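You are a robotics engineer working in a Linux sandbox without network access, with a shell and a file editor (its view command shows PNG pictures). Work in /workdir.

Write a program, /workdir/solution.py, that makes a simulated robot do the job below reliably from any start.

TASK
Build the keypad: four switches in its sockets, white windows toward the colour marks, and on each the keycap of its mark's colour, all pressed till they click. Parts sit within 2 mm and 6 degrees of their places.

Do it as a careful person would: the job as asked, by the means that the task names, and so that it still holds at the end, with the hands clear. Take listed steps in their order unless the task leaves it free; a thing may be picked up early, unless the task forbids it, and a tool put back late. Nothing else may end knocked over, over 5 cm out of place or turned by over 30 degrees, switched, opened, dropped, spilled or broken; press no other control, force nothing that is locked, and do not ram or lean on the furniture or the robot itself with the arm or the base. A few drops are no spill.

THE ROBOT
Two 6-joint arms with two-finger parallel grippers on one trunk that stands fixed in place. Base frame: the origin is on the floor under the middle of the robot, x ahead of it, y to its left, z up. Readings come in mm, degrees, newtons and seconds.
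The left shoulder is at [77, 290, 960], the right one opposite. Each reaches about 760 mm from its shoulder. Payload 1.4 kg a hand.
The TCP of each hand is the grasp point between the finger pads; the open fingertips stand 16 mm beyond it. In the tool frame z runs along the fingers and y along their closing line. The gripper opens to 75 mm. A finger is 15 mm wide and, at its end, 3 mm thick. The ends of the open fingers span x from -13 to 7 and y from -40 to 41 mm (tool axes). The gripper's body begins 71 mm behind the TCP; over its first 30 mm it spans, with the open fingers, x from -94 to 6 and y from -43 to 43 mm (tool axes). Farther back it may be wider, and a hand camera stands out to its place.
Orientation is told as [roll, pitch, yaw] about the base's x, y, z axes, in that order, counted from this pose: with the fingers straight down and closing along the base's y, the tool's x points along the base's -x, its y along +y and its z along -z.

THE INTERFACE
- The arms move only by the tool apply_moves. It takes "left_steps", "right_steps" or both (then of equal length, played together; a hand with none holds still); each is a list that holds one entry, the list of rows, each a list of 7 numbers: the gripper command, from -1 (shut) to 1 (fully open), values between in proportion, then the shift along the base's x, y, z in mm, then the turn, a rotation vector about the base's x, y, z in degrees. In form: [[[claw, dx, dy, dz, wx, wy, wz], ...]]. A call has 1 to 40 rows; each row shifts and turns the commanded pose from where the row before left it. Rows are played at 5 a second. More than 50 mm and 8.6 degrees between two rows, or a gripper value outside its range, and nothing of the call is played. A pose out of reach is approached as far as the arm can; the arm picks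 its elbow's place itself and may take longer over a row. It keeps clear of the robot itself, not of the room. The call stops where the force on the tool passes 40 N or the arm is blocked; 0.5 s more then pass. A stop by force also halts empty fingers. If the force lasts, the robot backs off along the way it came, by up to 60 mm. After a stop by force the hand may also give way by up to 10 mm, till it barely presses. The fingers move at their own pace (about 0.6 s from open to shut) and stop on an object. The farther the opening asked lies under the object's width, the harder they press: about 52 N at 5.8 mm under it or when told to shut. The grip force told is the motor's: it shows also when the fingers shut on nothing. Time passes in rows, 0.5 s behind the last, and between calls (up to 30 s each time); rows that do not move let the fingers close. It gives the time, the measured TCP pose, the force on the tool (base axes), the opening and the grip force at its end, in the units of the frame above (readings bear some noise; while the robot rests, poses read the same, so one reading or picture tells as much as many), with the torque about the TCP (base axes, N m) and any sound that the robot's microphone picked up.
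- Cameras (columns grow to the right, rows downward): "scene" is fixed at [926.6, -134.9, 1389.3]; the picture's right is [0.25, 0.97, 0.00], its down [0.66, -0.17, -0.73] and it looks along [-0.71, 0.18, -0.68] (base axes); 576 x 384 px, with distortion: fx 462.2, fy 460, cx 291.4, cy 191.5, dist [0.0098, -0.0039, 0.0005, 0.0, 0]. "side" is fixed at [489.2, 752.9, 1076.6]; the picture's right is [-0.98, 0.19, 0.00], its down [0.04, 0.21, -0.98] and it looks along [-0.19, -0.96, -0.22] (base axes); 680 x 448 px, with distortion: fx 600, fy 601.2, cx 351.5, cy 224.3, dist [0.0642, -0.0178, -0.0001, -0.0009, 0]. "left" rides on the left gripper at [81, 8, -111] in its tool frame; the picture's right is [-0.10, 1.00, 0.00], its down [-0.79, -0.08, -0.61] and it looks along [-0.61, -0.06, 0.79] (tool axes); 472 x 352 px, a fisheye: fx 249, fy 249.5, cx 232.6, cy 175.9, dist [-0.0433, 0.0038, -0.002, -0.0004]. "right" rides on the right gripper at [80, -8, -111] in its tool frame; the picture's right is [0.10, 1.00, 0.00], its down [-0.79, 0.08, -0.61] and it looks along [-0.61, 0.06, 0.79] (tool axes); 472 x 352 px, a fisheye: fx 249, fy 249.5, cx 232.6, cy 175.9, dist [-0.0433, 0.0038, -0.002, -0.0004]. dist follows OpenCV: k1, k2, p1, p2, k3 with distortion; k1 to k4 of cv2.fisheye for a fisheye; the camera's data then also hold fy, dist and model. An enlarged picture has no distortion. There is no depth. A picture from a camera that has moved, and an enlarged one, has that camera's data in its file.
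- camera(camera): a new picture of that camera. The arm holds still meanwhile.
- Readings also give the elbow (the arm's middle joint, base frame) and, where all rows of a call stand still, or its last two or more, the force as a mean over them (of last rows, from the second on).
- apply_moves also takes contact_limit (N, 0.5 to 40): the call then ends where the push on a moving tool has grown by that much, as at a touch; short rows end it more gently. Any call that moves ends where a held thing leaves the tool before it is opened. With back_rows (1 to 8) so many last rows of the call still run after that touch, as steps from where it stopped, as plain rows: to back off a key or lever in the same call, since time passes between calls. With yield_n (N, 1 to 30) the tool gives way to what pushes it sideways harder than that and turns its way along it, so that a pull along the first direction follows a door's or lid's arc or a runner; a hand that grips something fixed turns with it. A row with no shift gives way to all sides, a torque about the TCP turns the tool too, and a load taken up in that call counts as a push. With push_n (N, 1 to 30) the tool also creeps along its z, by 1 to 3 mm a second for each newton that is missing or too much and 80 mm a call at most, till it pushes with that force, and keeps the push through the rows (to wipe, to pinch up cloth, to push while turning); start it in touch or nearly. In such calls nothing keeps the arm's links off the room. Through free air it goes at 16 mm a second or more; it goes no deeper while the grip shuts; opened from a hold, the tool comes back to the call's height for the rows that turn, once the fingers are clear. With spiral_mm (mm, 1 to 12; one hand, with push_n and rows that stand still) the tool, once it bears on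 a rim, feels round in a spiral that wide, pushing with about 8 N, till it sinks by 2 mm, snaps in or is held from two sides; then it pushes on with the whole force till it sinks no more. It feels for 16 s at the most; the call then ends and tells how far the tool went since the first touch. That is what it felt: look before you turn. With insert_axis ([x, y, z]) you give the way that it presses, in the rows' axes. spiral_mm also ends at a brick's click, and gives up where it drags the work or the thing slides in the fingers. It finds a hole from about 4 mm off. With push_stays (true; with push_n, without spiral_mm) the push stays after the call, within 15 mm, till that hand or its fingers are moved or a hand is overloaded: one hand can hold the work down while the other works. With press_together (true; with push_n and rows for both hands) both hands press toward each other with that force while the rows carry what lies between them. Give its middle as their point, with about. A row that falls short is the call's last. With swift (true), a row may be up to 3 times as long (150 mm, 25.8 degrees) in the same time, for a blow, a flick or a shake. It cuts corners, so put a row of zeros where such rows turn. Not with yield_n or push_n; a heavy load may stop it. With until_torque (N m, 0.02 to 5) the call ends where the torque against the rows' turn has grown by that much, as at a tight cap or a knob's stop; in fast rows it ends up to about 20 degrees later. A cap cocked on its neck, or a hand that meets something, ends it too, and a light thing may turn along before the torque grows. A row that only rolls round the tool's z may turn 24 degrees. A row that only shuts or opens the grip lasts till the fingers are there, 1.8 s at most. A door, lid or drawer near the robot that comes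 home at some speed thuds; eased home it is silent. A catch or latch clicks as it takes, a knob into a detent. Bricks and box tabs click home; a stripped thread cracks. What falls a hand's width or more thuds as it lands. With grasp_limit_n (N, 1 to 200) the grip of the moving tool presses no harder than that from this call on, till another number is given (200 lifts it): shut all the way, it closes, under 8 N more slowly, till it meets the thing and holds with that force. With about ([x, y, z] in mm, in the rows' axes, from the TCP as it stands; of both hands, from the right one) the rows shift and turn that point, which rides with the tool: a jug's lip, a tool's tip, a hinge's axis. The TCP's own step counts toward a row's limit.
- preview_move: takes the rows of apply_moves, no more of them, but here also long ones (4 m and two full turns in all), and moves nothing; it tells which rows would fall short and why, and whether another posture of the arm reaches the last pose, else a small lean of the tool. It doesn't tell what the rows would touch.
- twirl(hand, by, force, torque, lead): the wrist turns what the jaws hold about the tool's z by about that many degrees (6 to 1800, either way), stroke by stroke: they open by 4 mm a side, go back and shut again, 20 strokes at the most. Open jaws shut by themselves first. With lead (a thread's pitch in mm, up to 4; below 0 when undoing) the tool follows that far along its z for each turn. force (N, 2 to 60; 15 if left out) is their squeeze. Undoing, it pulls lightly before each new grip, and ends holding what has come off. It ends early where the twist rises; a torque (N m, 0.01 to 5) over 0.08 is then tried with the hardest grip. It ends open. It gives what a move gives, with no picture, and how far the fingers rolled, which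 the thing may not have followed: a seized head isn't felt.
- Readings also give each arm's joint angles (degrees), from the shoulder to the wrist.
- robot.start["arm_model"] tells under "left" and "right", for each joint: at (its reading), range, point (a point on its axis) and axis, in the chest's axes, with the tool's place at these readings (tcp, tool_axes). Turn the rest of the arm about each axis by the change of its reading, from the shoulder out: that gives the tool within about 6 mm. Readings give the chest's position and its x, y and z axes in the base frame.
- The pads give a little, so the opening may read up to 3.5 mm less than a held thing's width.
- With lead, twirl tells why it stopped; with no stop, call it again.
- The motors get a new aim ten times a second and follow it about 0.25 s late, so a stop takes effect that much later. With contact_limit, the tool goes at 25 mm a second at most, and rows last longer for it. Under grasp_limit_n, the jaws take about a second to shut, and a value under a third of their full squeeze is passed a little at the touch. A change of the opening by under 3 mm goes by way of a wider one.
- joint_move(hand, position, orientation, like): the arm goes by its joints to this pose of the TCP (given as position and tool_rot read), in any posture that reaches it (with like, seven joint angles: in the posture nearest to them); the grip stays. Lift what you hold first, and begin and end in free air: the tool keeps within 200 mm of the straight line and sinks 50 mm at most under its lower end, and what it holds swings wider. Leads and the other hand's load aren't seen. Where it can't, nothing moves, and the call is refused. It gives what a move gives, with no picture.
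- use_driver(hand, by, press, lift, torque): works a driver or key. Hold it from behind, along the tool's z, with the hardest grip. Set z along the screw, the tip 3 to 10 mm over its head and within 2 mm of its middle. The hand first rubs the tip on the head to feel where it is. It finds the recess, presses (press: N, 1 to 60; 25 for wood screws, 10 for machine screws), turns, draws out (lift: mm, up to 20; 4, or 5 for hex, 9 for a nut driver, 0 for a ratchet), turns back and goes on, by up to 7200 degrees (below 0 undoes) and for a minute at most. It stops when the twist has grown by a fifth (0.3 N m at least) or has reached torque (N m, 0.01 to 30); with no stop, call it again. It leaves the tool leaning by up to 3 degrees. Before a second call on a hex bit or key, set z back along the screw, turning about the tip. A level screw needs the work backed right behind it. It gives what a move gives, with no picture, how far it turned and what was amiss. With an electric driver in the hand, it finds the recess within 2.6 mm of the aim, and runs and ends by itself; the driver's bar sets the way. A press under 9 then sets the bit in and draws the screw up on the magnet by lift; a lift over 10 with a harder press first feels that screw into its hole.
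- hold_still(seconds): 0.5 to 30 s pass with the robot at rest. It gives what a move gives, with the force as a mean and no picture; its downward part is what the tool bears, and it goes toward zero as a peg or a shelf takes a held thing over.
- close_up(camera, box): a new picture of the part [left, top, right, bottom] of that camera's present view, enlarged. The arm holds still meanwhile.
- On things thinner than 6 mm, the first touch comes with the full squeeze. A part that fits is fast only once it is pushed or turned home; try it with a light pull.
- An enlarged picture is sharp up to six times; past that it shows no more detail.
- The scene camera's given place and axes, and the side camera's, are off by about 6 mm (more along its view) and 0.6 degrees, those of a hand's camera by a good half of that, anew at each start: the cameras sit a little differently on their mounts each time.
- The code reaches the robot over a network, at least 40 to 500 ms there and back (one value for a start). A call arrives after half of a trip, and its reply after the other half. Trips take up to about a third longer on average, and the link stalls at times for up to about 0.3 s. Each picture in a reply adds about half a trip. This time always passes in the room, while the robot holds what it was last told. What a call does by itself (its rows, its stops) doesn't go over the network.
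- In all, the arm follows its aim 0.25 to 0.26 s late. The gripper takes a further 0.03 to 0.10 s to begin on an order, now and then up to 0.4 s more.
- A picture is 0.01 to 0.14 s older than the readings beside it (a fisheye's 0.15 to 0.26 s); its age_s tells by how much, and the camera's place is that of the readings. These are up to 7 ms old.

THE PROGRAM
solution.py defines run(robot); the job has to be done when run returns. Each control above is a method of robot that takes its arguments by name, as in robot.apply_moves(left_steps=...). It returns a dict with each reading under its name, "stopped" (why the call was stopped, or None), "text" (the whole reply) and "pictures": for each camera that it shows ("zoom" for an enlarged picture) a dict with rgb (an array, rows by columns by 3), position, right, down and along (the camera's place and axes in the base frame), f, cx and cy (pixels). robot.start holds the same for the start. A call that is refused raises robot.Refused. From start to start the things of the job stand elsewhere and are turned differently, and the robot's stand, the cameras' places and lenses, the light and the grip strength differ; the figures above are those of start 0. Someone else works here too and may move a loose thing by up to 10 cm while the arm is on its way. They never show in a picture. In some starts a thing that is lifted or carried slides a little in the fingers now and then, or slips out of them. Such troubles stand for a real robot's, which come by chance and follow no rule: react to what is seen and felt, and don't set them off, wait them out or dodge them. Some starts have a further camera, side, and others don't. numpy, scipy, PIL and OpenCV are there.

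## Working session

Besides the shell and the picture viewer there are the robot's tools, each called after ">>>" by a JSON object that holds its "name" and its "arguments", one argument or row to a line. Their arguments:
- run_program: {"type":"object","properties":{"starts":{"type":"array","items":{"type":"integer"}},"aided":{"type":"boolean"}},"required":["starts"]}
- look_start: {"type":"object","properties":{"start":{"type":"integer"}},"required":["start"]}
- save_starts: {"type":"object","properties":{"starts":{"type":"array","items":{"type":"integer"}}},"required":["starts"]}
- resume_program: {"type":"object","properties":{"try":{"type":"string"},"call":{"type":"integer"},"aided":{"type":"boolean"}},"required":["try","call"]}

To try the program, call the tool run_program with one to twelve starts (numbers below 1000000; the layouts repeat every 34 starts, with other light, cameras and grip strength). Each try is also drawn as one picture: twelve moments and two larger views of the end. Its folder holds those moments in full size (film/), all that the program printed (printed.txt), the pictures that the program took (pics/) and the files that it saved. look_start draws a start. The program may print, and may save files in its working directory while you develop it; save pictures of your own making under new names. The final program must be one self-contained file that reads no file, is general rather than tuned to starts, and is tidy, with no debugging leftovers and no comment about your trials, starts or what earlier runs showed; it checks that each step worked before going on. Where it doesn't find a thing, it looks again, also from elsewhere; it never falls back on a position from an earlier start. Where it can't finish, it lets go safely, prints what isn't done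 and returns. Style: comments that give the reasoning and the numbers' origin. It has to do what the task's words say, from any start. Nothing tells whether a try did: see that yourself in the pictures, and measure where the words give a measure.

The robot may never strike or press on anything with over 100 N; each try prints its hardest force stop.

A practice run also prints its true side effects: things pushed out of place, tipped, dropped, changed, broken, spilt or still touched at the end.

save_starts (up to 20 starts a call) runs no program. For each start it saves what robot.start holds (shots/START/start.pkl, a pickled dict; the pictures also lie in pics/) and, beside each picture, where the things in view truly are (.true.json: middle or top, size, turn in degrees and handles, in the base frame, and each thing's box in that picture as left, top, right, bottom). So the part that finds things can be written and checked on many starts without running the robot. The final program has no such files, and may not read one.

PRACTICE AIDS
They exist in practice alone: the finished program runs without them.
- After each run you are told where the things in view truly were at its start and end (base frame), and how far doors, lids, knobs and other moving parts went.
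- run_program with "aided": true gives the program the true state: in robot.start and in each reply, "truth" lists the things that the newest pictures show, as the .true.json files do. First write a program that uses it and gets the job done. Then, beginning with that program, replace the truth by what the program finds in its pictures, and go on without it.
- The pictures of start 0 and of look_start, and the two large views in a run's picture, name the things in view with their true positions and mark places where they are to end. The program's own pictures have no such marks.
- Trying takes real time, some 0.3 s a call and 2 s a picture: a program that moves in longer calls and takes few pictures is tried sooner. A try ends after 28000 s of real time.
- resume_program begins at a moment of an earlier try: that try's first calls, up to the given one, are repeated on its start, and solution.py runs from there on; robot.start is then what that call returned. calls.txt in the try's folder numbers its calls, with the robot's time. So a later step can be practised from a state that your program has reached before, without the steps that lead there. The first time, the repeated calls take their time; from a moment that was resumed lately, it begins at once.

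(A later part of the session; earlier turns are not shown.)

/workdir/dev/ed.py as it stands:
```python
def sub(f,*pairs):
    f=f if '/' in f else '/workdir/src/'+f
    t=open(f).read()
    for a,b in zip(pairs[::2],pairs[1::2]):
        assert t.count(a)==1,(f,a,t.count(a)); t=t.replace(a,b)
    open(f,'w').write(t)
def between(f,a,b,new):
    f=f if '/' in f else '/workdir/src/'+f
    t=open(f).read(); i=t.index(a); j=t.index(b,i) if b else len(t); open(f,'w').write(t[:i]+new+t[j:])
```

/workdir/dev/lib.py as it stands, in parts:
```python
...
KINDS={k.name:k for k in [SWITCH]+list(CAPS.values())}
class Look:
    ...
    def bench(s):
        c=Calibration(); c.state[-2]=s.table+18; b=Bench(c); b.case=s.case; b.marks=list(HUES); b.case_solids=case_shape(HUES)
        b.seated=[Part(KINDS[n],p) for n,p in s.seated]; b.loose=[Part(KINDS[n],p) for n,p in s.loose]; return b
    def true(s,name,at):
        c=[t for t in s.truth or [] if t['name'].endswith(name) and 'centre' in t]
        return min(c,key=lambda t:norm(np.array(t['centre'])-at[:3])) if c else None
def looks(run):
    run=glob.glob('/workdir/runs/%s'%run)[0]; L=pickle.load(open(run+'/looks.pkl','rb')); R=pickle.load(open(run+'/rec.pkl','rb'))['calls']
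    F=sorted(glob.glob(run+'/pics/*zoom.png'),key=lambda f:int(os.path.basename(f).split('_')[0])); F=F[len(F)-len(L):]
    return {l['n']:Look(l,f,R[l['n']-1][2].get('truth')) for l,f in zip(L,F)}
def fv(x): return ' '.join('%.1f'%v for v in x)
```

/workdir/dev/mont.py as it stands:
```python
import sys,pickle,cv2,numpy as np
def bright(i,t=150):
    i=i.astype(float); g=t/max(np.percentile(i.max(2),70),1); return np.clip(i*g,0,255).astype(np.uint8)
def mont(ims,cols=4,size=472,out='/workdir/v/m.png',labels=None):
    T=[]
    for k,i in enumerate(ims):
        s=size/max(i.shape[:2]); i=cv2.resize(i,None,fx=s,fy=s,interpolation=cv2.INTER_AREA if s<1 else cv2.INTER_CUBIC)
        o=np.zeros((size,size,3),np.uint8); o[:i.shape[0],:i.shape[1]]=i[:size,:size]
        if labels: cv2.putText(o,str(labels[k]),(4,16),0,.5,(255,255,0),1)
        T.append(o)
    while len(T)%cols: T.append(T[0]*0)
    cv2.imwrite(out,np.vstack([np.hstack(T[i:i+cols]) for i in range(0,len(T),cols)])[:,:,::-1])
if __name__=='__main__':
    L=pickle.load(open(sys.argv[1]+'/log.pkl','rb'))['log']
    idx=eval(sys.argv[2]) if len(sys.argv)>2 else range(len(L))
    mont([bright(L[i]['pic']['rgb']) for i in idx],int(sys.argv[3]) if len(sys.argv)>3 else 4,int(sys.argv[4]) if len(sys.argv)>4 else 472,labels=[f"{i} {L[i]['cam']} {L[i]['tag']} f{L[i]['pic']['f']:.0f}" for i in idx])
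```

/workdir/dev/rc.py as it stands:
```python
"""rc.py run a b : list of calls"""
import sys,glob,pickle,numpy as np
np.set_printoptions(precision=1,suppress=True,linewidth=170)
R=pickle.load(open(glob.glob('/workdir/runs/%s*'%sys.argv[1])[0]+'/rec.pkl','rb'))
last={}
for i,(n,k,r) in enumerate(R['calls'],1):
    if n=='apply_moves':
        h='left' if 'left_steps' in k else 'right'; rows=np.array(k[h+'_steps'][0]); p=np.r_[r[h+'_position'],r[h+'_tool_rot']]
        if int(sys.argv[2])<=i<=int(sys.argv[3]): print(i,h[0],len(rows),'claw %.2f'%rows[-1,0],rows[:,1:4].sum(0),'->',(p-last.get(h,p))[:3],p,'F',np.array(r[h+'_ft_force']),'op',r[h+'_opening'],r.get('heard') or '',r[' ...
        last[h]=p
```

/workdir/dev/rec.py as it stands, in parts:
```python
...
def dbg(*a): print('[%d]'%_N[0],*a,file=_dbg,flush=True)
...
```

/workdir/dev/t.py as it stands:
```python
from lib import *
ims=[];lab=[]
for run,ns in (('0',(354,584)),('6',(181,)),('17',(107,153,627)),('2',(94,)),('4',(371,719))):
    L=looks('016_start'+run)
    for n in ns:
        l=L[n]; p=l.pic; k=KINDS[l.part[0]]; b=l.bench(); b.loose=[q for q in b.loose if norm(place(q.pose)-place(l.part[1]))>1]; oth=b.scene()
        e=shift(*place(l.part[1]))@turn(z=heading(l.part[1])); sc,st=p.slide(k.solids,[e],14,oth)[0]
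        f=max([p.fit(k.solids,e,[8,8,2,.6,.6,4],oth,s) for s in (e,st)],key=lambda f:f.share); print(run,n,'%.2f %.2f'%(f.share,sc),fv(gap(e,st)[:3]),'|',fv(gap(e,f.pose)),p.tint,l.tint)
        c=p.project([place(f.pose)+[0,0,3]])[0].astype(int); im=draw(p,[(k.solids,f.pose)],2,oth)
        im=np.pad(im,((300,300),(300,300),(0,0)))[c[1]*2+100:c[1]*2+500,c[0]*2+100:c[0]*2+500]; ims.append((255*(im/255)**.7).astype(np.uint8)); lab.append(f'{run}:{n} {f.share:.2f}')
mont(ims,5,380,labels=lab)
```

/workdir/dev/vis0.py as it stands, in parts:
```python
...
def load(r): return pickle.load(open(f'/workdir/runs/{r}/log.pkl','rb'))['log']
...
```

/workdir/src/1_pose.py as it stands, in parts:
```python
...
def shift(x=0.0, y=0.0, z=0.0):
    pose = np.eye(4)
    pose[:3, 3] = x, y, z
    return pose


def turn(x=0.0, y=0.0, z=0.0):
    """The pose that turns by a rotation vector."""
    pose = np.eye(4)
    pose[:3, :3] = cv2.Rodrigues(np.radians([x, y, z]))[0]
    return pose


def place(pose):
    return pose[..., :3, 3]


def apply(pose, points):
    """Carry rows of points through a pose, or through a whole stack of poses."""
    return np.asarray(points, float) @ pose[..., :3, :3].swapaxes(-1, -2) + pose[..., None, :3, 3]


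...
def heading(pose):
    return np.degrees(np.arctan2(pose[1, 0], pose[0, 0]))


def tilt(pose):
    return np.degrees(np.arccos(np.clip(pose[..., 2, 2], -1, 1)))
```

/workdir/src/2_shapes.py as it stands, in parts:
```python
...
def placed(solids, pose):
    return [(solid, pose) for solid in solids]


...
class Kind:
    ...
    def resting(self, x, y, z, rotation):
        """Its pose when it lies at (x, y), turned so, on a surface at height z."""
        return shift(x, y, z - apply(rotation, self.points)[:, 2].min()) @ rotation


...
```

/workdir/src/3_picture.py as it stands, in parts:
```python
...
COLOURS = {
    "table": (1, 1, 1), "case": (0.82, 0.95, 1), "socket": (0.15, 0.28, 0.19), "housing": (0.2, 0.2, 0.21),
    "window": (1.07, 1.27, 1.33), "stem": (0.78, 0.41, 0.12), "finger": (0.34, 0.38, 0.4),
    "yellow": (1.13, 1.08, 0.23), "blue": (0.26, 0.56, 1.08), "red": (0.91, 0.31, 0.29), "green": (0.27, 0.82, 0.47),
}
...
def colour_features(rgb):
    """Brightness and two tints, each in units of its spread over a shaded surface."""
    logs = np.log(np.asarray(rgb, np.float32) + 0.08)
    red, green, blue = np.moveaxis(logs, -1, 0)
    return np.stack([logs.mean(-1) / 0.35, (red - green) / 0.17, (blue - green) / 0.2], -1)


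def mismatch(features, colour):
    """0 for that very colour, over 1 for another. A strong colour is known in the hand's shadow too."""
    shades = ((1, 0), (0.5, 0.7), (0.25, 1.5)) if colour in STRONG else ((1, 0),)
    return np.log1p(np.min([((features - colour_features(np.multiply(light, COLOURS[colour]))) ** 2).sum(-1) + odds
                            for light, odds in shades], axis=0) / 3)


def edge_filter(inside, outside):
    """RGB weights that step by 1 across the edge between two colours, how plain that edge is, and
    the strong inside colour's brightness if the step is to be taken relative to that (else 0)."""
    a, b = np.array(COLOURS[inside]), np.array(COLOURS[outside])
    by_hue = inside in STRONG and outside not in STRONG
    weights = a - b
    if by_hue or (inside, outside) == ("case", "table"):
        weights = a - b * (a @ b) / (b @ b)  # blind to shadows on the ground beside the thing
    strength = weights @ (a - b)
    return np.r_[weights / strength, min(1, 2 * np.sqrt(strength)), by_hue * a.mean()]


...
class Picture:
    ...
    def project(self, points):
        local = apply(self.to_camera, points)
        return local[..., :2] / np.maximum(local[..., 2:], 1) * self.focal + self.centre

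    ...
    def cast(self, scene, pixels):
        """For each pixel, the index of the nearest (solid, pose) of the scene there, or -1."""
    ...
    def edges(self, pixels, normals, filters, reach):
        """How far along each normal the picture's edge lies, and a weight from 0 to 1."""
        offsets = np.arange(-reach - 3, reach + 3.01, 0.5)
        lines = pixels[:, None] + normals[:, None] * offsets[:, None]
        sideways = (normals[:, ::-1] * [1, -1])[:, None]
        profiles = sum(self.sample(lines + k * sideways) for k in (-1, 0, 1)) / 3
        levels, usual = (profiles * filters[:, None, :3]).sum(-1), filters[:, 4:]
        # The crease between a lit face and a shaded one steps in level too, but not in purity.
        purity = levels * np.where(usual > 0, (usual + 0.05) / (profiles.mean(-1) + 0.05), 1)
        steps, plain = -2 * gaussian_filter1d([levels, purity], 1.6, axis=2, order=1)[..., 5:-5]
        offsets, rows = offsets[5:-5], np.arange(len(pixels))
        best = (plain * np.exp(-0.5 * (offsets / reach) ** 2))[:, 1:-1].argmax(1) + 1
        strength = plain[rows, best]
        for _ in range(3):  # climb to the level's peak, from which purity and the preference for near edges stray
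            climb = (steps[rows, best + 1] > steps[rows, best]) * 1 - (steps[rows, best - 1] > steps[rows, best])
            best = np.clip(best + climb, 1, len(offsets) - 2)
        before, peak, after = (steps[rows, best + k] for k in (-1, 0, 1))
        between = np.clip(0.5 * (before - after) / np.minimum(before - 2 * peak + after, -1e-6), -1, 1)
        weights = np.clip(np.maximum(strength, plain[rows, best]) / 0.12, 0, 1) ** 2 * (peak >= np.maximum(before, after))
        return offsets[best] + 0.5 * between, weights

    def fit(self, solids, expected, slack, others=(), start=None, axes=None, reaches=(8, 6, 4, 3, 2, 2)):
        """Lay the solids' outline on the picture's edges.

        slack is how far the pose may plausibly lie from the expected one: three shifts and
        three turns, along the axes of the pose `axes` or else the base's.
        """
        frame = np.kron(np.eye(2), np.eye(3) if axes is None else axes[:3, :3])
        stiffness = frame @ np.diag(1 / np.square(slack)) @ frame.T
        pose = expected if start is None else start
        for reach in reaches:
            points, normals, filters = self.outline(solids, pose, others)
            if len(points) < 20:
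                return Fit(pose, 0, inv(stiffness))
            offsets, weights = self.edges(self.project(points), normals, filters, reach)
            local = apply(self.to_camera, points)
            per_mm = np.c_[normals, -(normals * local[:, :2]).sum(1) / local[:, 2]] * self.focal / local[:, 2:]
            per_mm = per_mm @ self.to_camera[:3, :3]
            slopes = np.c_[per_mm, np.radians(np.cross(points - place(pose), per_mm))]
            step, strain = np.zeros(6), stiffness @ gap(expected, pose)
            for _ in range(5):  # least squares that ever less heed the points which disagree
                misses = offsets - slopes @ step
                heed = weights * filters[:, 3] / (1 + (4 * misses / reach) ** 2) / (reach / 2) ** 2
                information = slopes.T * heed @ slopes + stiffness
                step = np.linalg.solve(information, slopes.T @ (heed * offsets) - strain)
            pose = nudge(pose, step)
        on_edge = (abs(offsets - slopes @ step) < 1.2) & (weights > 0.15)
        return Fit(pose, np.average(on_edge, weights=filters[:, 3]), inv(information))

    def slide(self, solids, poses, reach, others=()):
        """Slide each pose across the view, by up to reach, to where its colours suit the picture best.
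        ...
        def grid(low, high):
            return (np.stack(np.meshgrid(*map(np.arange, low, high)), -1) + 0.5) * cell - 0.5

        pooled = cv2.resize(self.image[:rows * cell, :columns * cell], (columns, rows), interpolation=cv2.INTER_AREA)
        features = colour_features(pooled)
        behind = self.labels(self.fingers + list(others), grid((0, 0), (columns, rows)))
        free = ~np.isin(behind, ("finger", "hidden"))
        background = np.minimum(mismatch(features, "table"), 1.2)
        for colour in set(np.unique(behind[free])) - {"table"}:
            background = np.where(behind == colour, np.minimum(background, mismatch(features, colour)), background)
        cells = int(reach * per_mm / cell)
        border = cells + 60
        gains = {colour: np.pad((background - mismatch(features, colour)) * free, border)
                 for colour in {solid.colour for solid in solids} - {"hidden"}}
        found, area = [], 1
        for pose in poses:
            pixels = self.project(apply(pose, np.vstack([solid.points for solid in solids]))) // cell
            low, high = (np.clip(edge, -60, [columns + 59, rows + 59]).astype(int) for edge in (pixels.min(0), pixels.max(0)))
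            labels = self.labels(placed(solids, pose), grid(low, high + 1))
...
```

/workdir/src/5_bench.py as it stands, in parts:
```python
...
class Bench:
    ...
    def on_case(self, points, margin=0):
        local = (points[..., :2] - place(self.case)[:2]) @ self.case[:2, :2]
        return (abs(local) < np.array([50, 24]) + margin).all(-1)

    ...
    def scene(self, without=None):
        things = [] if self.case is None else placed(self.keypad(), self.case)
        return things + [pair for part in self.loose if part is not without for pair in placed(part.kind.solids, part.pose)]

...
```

View /workdir/v/m.png

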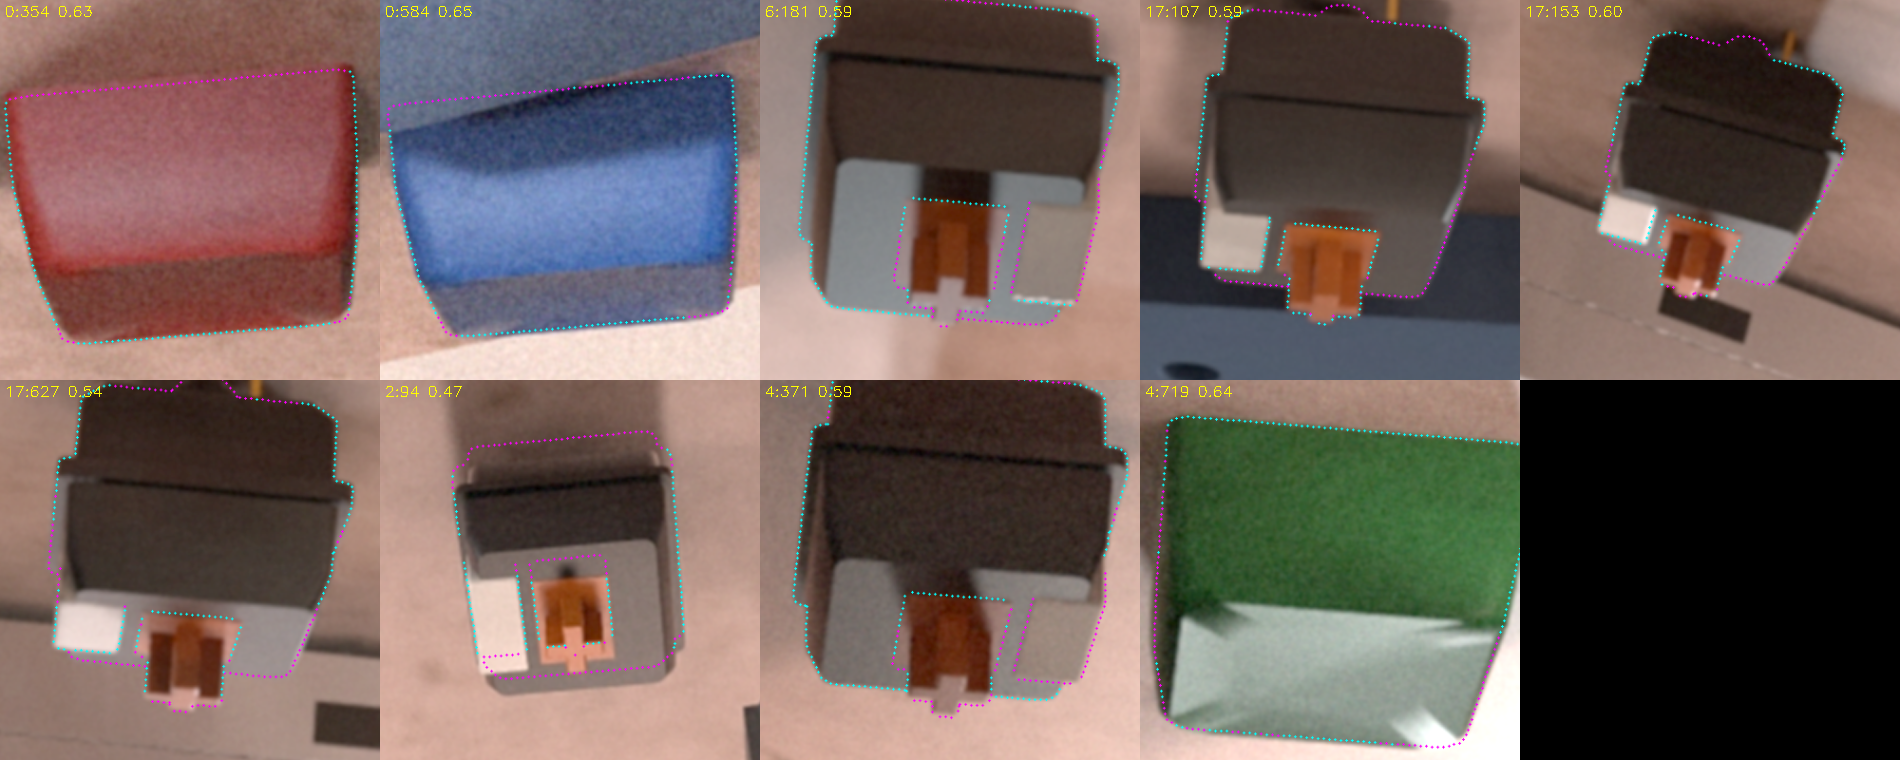

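```bash
cd /workdir/dev; cp -r ../src ../src_v1; python3 - <<'E'
from ed import *
between('3_picture.py','        levels, usual =','    def fit(','''        levels, usual = (profiles * filters[:, None, :3]).sum(-1), filters[:, 4:]
        # The crease between a lit face and a shaded one steps in level too, but not in purity.
        purity = levels * np.where(usual > 0, (usual + 0.05) / (profiles.mean(-1) + 0.05), 1)
        level, purity, rgb, features = (-2 * gaussian_filter1d(values, 1.6, axis=1, order=1)[:, 5:-5]
                                        for values in (levels, purity, profiles, colour_features(profiles)))
        # Glare can give a face any colour, so an edge of any kind counts too. A full step of the right kind gives 0.28.
        plain = np.maximum(purity, 0) + 0.12 * np.tanh(norm(features, axis=-1) / 0.35) ** 2 * np.where(purity < -0.04, 0.6, 1)
        offsets, rows = offsets[5:-5], np.arange(len(pixels))
        best = (plain * np.exp(-0.5 * (offsets / reach) ** 2))[:, 1:-1].argmax(1) + 1
        steps = np.where(purity[rows, best, None] > 0.06, level, norm(rgb, axis=-1))
        for _ in range(3):  # climb to the steepest place, from which the measures above stray a little
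            climb = (steps[rows, best + 1] > steps[rows, best]) * 1 - (steps[rows, best - 1] > steps[rows, best])
            best = np.clip(best + climb, 1, len(offsets) - 2)
        before, peak, after = (steps[rows, best + k] for k in (-1, 0, 1))
        between = np.clip(0.5 * (before - after) / np.minimum(before - 2 * peak + after, -1e-6), -1, 1)
        weights = np.clip(plain[rows, best] / 0.2, 0, 1) ** 2 * (peak >= np.maximum(before, after))
        return offsets[best] + 0.5 * between, weights

''')
sub('3_picture.py','(weights > 0.15)','(weights > 0.08)',
'def edge_filter(','''def grain(features):
    """The run of the edges in a picture: cosine and sine of twice their angle, fading where they are faint."""
    dx, dy = (cv2.Sobel(features, -1, *order) / 8 for order in ((1, 0), (0, 1)))
    xx, yy, xy = ((a * b).sum(-1, keepdims=True) for a, b in ((dx, dx), (dy, dy), (dx, dy)))
    return np.dstack([xx - yy, 2 * xy]) / (xx + yy + 0.1)


def edge_filter(''')
between('3_picture.py','        cells = int(reach * per_mm','',"""        colours = sorted({solid.colour for solid in solids} - {"hidden"})
        gains = [(background - mismatch(features, colour)) * free for colour in colours]
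        clear = cv2.erode(free.astype(np.uint8), np.ones((5, 5)))
        # A part has about a third as many cells along its edges as within them; both are to count alike.
        gains += [3 * cv2.GaussianBlur(layer * clear, (0, 0), 0.7) for layer in np.moveaxis(grain(features), -1, 0)]
        cells = int(reach * per_mm / cell)
        border = cells + 60
        gains = [np.pad(gain, border).astype(np.float32) for gain in gains]
        palette = colour_features([COLOURS.get(solid.colour, COLOURS["finger"]) for solid in solids] + [COLOURS["table"]])
        names = np.array([solid.colour for solid in solids] + ["table"])
        found, area = [], 1
        for pose in poses:
            pixels = self.project(apply(pose, np.vstack([solid.points for solid in solids]))) // cell
            low, high = np.clip([pixels.min(0) - 2, pixels.max(0) + 2], -60, [columns + 59, rows + 59]).astype(int)
            centres = grid(low, high + 1)
            which = self.cast(placed(solids, pose), centres.reshape(-1, 2)).reshape(centres.shape[:2])
            layers = [names[which] == colour for colour in colours] + list(np.moveaxis(grain(palette[which]), -1, 0))
            (left, top), (right, bottom) = low + border - cells, high + border + cells + 1
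            scores = sum(cv2.matchTemplate(gain[top:bottom, left:right], layer.astype(np.float32), cv2.TM_CCORR)
                         for gain, layer in zip(gains, layers))
            _, score, _, corner = cv2.minMaxLoc(scores)
            across = self.pose[:3, :2] @ (np.array(corner) - cells) * cell / per_mm
            found.append((score, shift(*across) @ pose))
            area += np.sum(layers[:-2]) / len(poses)
        return sorted([(score / area, pose) for score, pose in found], key=lambda pair: -pair[0])
""")
E
python3 t.py
```

```text
0 354 0.85 0.09 0.0 0.0 0.0 | -0.1 -0.4 -0.1 -1.6 -0.6 0.4 [ 0.28 -0.16] [ 0.28 -0.16]
0 584 0.63 1.08 -0.4 0.0 -0.9 | -0.2 -0.5 -0.9 -0.7 0.0 0.0 [ 0.27 -0.18] [ 0.28 -0.16]
6 181 0.76 0.70 -0.7 -0.5 -0.4 | -0.6 -0.2 -0.3 0.1 -0.2 0.0 [ 0.2 -0.1] [ 0.25 -0.15]
17 107 0.84 1.28 -0.2 -0.4 0.5 | 0.3 -0.7 0.3 0.2 0.1 -0.0 [ 0.22 -0.13] [ 0.2  -0.12]
17 153 0.70 0.73 0.1 1.5 0.9 | -0.0 1.2 1.3 0.2 0.3 -2.3 [ 0.22 -0.15] [ 0.2  -0.12]
17 627 0.66 0.82 -0.2 -0.8 0.1 | 1.1 -1.0 -0.1 0.3 0.4 0.1 [ 0.23 -0.16] [ 0.2  -0.12]
2 94 0.82 0.53 -0.9 -3.0 1.7 | 0.0 -2.6 2.9 0.0 -0.5 -0.0 [ 0.19 -0.1 ] [ 0.21 -0.11]
4 371 0.68 0.81 0.0 0.0 0.0 | 0.1 0.5 -0.3 -0.1 -0.3 -0.1 [ 0.15 -0.07] [ 0.24 -0.12]
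4 719 0.68 0.52 0.0 0.0 0.0 | 0.2 1.0 -0.5 0.6 0.2 0.6 [ 0.23 -0.11] [ 0.24 -0.12]
```

View /workdir/v/m.png

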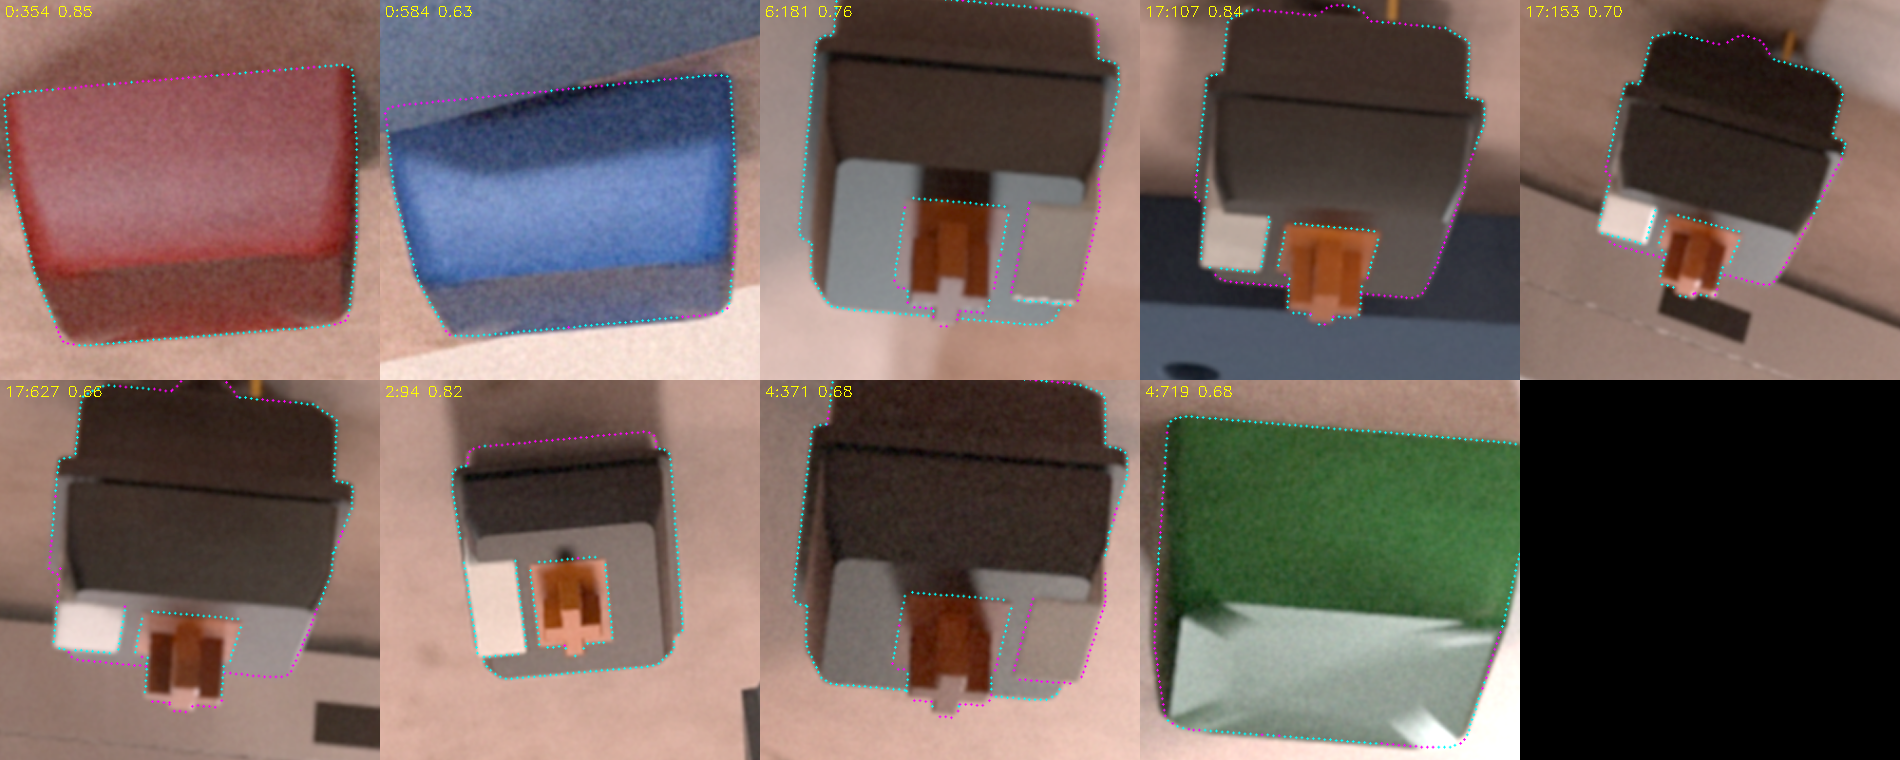

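```bash
cd /workdir/dev; cat > idb.py <<'E'
import os; os.environ['OMP_NUM_THREADS']=os.environ['OPENBLAS_NUM_THREADS']='1'
from lib import *
import re; from multiprocessing import Pool
cv2.setNumThreads(1)
jobs=[]
for d in sorted(glob.glob('/workdir/runs/016_*')):
    r=os.path.basename(d); L=looks(r); seen=[]
    for line in open(d+'/dbg.txt'):
        m=re.match(r'\[(\d+)\] identify (switch|\w+ keycap) (\S+) (\S+)',line)
        if m:
            l=L[int(m[1])]; spot=np.array([float(m[3]),float(m[4])]); k=m[2]
            if sum(kk==k and norm(s-spot)<8 and abs(c-place(l.pose)).max()<25 for kk,s,c in seen)>=1: continue
            seen.append((k,spot,place(l.pose))); jobs.append((r,l,k,spot))
def one(a):
    r,l,k,spot=a; kind=KINDS[k]; p=l.pic; b=l.bench(); b.loose=[q for q in b.loose if norm(place(q.pose)[:2]-spot)>12]; oth=b.scene(); floor=l.table+18*b.on_case(spot)
    t=l.true(k,np.r_[spot,757]); t=t if t and norm(np.array(t['centre'][:2])-spot)<22 else None; out=[]
    for tilts in (kind.rests[:1],kind.rests[1:]):
        rot=[turn(z=yaw)@turn(y=angle)@turn(z=side) for angle in tilts for side in kind.sides for yaw in range(0,360 if angle%180 else 90,15)]
        G=p.slide(kind.solids,[kind.resting(*spot,floor,R) for R in rot],10,oth); F=[]
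        for sc,g in G[:4 if len(tilts)==1 else 10]:
            lean=1 if tilt(g)<1 else 4; f=p.fit(kind.solids,g,[5,5,4,lean,lean,8],oth); F.append((f.share,p.slide(kind.solids,[f.pose],0,oth)[0][0],f.pose))
        out.append(F)
    return r,l.n,k,t,out,norm(place(p.pose)-np.r_[spot,757])
if __name__=='__main__':
    print(len(jobs)); R=Pool(2).map(one,jobs,4); pickle.dump(R,open('idb.pkl','wb'))
E
time python3 idb.py; cat > idr.py <<'E'
from lib import *
R=pickle.load(open('idb.pkl','rb')); G={}
for r,n,k,t,out,dist in R:
    u,o=[max(F,key=lambda f:f[0]+.5*f[1]) for F in out]
    cls=k[-6:]+(' none' if t is None else ' up' if t['tilt']<5 else ' tipped')
    e=None if t is None else (heading(u[2])-t['yaw']-180+45*(k!='switch'))%(360 if k=='switch' else 90)-45*(k!='switch')
    G.setdefault(cls,[]).append((u[0],u[1],o[0],o[1],u[0]+.5*u[1],o[0]+.5*o[1],r[9:]+':%d'%n,dist,e,tilt(o[2]),t and t['tilt']))
for c,V in sorted(G.items()):
    A=np.array([v[:6] for v in V]); print(c,len(V),'\n  min',A.min(0),'\n  med',np.median(A,0),'\n  max',A.max(0))
    if 'up' in c[-3:]: S=sorted(V,key=lambda v:v[4]-v[5])[:4]+[v for v in V if 6<v[8]%360<354]+sorted(V,key=lambda v:v[4])[:3]
    elif 'none' in c: S=sorted(V,key=lambda v:-max(v[4:6]))[:4]
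    else: S=V
    for v in S: print('     ',np.array(v[:6]),v[6],'d%.0f'%v[7],v[8] and round(v[8]),'t%.0f'%v[9],v[10])
E
python3 idr.py
```

```text
198
keycap none 10 
  min [ 0.   -2.18  0.   -1.77 -1.09 -0.88] 
  med [0.66 0.58 0.58 0.6  0.84 0.87] 
  max [1.   1.72 0.81 1.57 1.86 1.57]
      [1.   1.72 0.78 1.57 1.86 1.57] 7:55 d410 None t176 None
      [1.   1.59 0.81 1.49 1.79 1.56] 7:54 d357 None t177 None
      [0.79 0.54 0.55 0.42 1.06 0.76] 4:719 d138 None t176 None
      [0.72 0.63 0.71 0.56 1.04 0.99] 0:152 d435 None t178 None
keycap up 39 
  min [ 0.62  0.13  0.38 -0.08  0.92  0.44] 
  med [1.   1.54 0.86 1.48 1.77 1.58] 
  max [1.   1.91 0.99 1.9  1.95 1.94]
      [1.   1.91 0.99 1.9  1.95 1.94] 17:56 d355 0 t95 0
      [0.94 0.58 0.94 0.53 1.23 1.21] 0:154 d400 0 t92 0
      [1.   1.45 0.97 1.42 1.73 1.68] 0:150 d341 -1 t97 0
      [0.99 1.56 0.93 1.53 1.77 1.7 ] 2:56 d273 1 t177 0
      [ 0.85  0.13  0.48 -0.08  0.92  0.44] 0:354 d145 -1 t177 0
      [0.62 1.09 0.38 0.79 1.17 0.77] 0:584 d148 -1 t95 0
      [0.94 0.58 0.94 0.53 1.23 1.21] 0:154 d400 0 t92 0
switch none 100 
  min [ 0.   -1.52  0.   -1.49 -0.76 -0.73] 
  med [0.23 0.41 0.36 0.66 0.44 0.7 ] 
  max [0.97 1.69 0.91 1.49 1.81 1.36]
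      [0.97 1.69 0.91 0.64 1.81 1.23] 7:65 d413 None t76 None
      [0.92 1.45 0.86 1.   1.65 1.36] 7:42 d347 None t101 None
      [0.84 1.52 0.6  0.78 1.6  0.99] 6:77 d287 None t37 None
      [0.85 1.11 0.78 0.58 1.4  1.07] 7:60 d436 None t178 None
switch tipped 10 
  min [0.22 0.18 0.66 0.71 0.35 1.03] 
  med [0.36 0.54 0.82 1.14 0.62 1.39] 
  max [0.5  0.93 0.95 1.62 0.9  1.73]
      [0.3  0.53 0.82 1.24 0.57 1.44] 0:69 d335 190 t78 77
      [0.38 0.93 0.81 1.1  0.84 1.36] 17:591 d170 344 t31 31
      [0.41 0.36 0.95 0.93 0.59 1.41] 2:48 d293 180 t143 142
      [0.35 0.64 0.73 1.19 0.67 1.32] 2:160 d252 3 t100 91
      [0.5  0.79 0.85 1.25 0.9  1.48] 2:307 d154 355 t100 103
      [0.22 0.25 0.67 0.71 0.35 1.03] 2:341 d150 270 t78 77
      [0.3  0.18 0.69 0.93 0.39 1.15] 2:346 d292 88 t77 77
      [0.27 0.26 0.66 1.04 0.4  1.18] 2:354 d176 0 t78 77
      [0.38 0.54 0.93 1.62 0.65 1.73] 5:46 d429 215 t102 103
      [0.43 0.57 0.86 1.49 0.71 1.6 ] 5:170 d152 174 t100 103
switch up 39 
  min [0.63 0.51 0.37 0.55 1.06 0.78] 
  med [0.88 1.59 0.76 0.88 1.7  1.19] 
  max [1.   1.78 1.   1.27 1.88 1.34]
      [0.8  0.62 0.79 0.55 1.11 1.07] 6:61 d358 1 t179 0
      [0.63 0.85 0.45 0.9  1.06 0.9 ] 17:644 d149 360 t99 0
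      [0.83 0.51 0.47 0.65 1.08 0.79] 2:94 d175 0 t142 0
      [0.69 0.78 0.45 0.65 1.08 0.78] 17:153 d157 360 t78 0
      [0.63 0.85 0.45 0.9  1.06 0.9 ] 17:644 d149 360 t99 0
      [0.69 0.78 0.45 0.65 1.08 0.78] 17:153 d157 360 t78 0
      [0.83 0.51 0.47 0.65 1.08 0.79] 2:94 d175 0 t142 0
real	5m2.185s
user	9m46.576s
sys	0m1.333s
```

```bash
cd /workdir/dev; cat > t.py <<'E'
from lib import *
R=pickle.load(open('idb.pkl','rb')); LL={}
for r,n,k,t,out,dist in R:
    u,o=[max(F,key=lambda f:f[0]+.5*f[1]) for F in out]; b=max(u,o,key=lambda f:f[0]+.5*f[1])
    if t is None and b[0]+.5*b[1]>.93:
        L=LL.setdefault(r,looks(r)); tt=L[n].true(k,place(b[2])); print(r[9:],n,k[:6],'%.2f %.2f t%.0f d%.0f'%(b[0],b[1],tilt(b[2]),dist),'truth off',tt and fv(place(b[2])-tt['centre']))
E
python3 t.py; for a in "0 555 566" "4 603 616" "7 371 381"; do set -- $a; awk -F'[][]' -v a=$2 -v b=$3 '$2>=a&&$2<=b' ../runs/016_start$1/dbg.txt | cut -c1-120; echo; done; python3 rc.py 016_start0 556 563
```

```text
0 68 switch 0.60 0.81 t178 d588 truth off 146.7 240.0 -2.3
0 152 red ke 0.72 0.63 t1 d435 truth off -130.2 215.3 -3.8
0 153 red ke 0.62 0.64 t100 d426 truth off -100.9 183.7 6.3
17 44 switch 0.37 1.39 t78 d575 truth off 268.7 24.5 -2.1
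17 112 switch 0.44 1.21 t143 d394 truth off 69.6 -167.9 -11.7
17 114 switch 0.58 1.08 t142 d353 truth off 28.6 -114.4 -10.7
17 457 switch 0.36 1.18 t143 d435 truth off 160.6 -68.1 -4.5
17 459 switch 0.52 1.03 t140 d349 truth off 30.1 -114.0 -9.9
17 461 switch 0.39 1.08 t143 d409 truth off 113.7 -112.6 -3.3
2 50 switch 0.54 1.00 t142 d366 truth off 129.7 71.2 -3.4
2 99 switch 0.53 1.23 t142 d496 truth off 59.5 145.6 -4.2
3 69 switch 0.62 1.15 t175 d374 truth off 44.3 78.4 -12.9
3 70 switch 0.45 1.14 t178 d391 truth off 59.5 68.9 -13.9
4 50 switch 0.58 1.32 t142 d456 truth off 98.4 108.4 -10.9
4 51 switch 0.60 1.37 t139 d425 truth off 34.5 171.9 -9.6
4 53 switch 0.77 0.43 t143 d375 truth off -43.1 169.2 -3.3
4 65 switch 0.77 0.86 t104 d648 truth off 163.5 115.9 -5.9
4 66 switch 0.62 1.47 t141 d543 truth off 66.5 127.0 -2.4
4 67 switch 0.50 1.49 t142 d517 truth off 31.4 164.8 -3.4
4 86 switch 0.73 0.95 t0 d139 truth off 25.7 -5.8 -3.6
4 371 switch 0.69 0.86 t0 d141 truth off 25.0 -7.0 -1.5
4 719 green  0.79 0.54 t1 d138 truth off 25.8 -5.7 -8.2
5 45 switch 0.58 0.79 t103 d429 truth off 162.9 -67.9 -7.8
5 52 switch 0.39 1.18 t139 d391 truth off 104.3 68.1 5.9
5 61 switch 0.39 1.23 t141 d489 truth off 106.6 69.0 -0.1
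6 77 switch 0.84 1.52 t0 d287 truth off 15.9 -0.6 -8.8
7 42 switch 0.92 1.45 t1 d347 truth off -13.8 11.5 -7.7
7 48 switch 0.47 1.00 t105 d349 truth off 49.7 38.2 -8.7
7 50 switch 0.51 0.98 t177 d340 truth off 37.9 40.2 3.5
7 54 red ke 1.00 1.59 t1 d357 truth off -10.4 9.2 -13.7
7 55 green  1.00 1.72 t1 d410 truth off -8.8 9.1 -15.0
7 60 switch 0.85 1.11 t0 d436 truth off -20.4 19.0 -6.6
7 65 switch 0.97 1.69 t1 d413 truth off -17.0 17.6 -9.0
[555]  held 0.81 0.0 0.0 -0.0 0.3 -0.0 0.1 | at 0.1 -0.3 17.6 0.3 -0.6 0.2 F1
[557]  held 0.74 0.1 -0.0 -0.0 -0.2 -0.1 -0.1 | at 1.1 -1.7 7.8 0.0 -0.1 -0.1 F1
[559]  held 0.72 0.0 0.1 0.0 0.5 -0.1 0.3 | at 1.2 -1.8 3.4 0.4 -0.3 0.4 F12
[560] HEARD pop
[562]  held 0.79 0.0 -0.0 -0.0 -0.2 -0.2 -0.2 | at 0.3 0.3 1.1 0.5 -0.8 -1.0 F5
[566]  seat red keycap open 0.97 -0.0 -0.2 1.2 0.4 -1.8 -0.4

[610] HEARD pop
[612]  seat red keycap open 0.92 0.3 0.2 1.4 -0.2 -2.0 -1.6

[371] case right 0.89 -1.0 -1.0 0.4 0.3 0.1 0.1
[371]  held 0.78 -0.1 -0.0 -0.1 0.6 0.1 0.2 | at -2.7 0.5 23.3 -0.4 0.0 0.3 F2
[373]  held 0.74 0.1 0.1 0.0 0.2 -0.5 -0.0 | at 0.3 -1.4 15.0 -0.3 0.5 0.0 F2
[375]  held 0.68 -0.0 -0.0 -0.0 -0.3 0.1 0.0 | at 1.1 -1.5 6.3 -0.0 0.4 -0.0 F1
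[376] HEARD pop
[377]  held 0.80 0.0 0.0 0.1 -0.1 -0.3 0.0 | at -0.4 -0.2 1.0 0.3 0.4 0.1 F3
[381]  seat red keycap open 0.95 -0.4 0.2 1.2 -0.3 1.7 2.1

556 r 7 claw -1.00 [ -0.1   0.2 -10.4] -> [ 1.2 -1.3 -9.6] [437.  -51.3 804.2   2.3 -35.2   5.7] F [-1.9 -1.2  1.2] op 16.8  
558 r 6 claw -1.00 [-0.8  0.8 -8.9] -> [-0.1 -0.2 -6. ] [436.9 -51.5 798.2   2.  -35.2   5.9] F [-6.5 -3.5 11.9] op 16.8  
560 r 4 claw -1.00 [ 0.   0.  14.4] -> [-0.4  0.6  7.7] [436.5 -50.9 805.9   2.2 -35.2   5.8] F [ 0.5 -0.1 -2. ] op 16.8 pop 
561 r 8 claw -1.00 [ -0.8   0.9 -14.6] -> [ 0.1  2.  -8.7] [436.6 -48.9 797.2   2.1 -35.5   5.4] F [-2.5 -2.   5.1] op 16.8  
563 r 3 claw -0.33 [0. 0. 0.] -> [0.4 0.  0.4] [437.  -48.9 797.6   2.1 -35.6   5.4] F [-0.3  0.2  1.5] op 24.8  
```

```bash
cd /workdir; ls; ls src dev runs | head -120; wc -l src/*.py
```

```text
dev
pics
runs
shots
solution.py
src
src_v1
start0
tab.py
tab2.py
v
dev:
build.py
c1.py
c2.py
c3.py
c4.py
c5.py
c6.py
c7.py
capfit.pkl
casefit.pkl
core0.py
e1.py
e2.py
e3.py
e4.py
e5.py
e6.py
e7.py
e8.py
e9.py
ed.py
fing.pkl
fr.py
h.py
idb.pkl
idb.py
idr.py
kin.py
lay.pkl
lib.py
mk.sh
mont.py
ov.py
rc.py
rec.py
sm.py
swfit.pkl
t.py
theta.pkl
trace.py
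vis0.py
xlib.py
xlib2.py
xp.py

runs:
002_start1
004_start0
005_start0
006_start0
007_start0
007_start2
007_start5
007_start9
008_start11
008_start17
008_start2
008_start33
008_start4
008_start5
008_start8
008_start9
009_start9
010_start9
011_start9
012_start9
013_start9
014_start9
015_start1
015_start9
016_start0
016_start17
016_start2
016_start3
016_start4
016_start5
016_start6
016_start7

src:
1_pose.py
2_shapes.py
3_picture.py
4_arm.py
5_bench.py
6_plan.py
7_job.py
   66 src/1_pose.py
  114 src/2_shapes.py
  239 src/3_picture.py
  267 src/4_arm.py
  147 src/5_bench.py
  109 src/6_plan.py
  438 src/7_job.py
 1380 total
```

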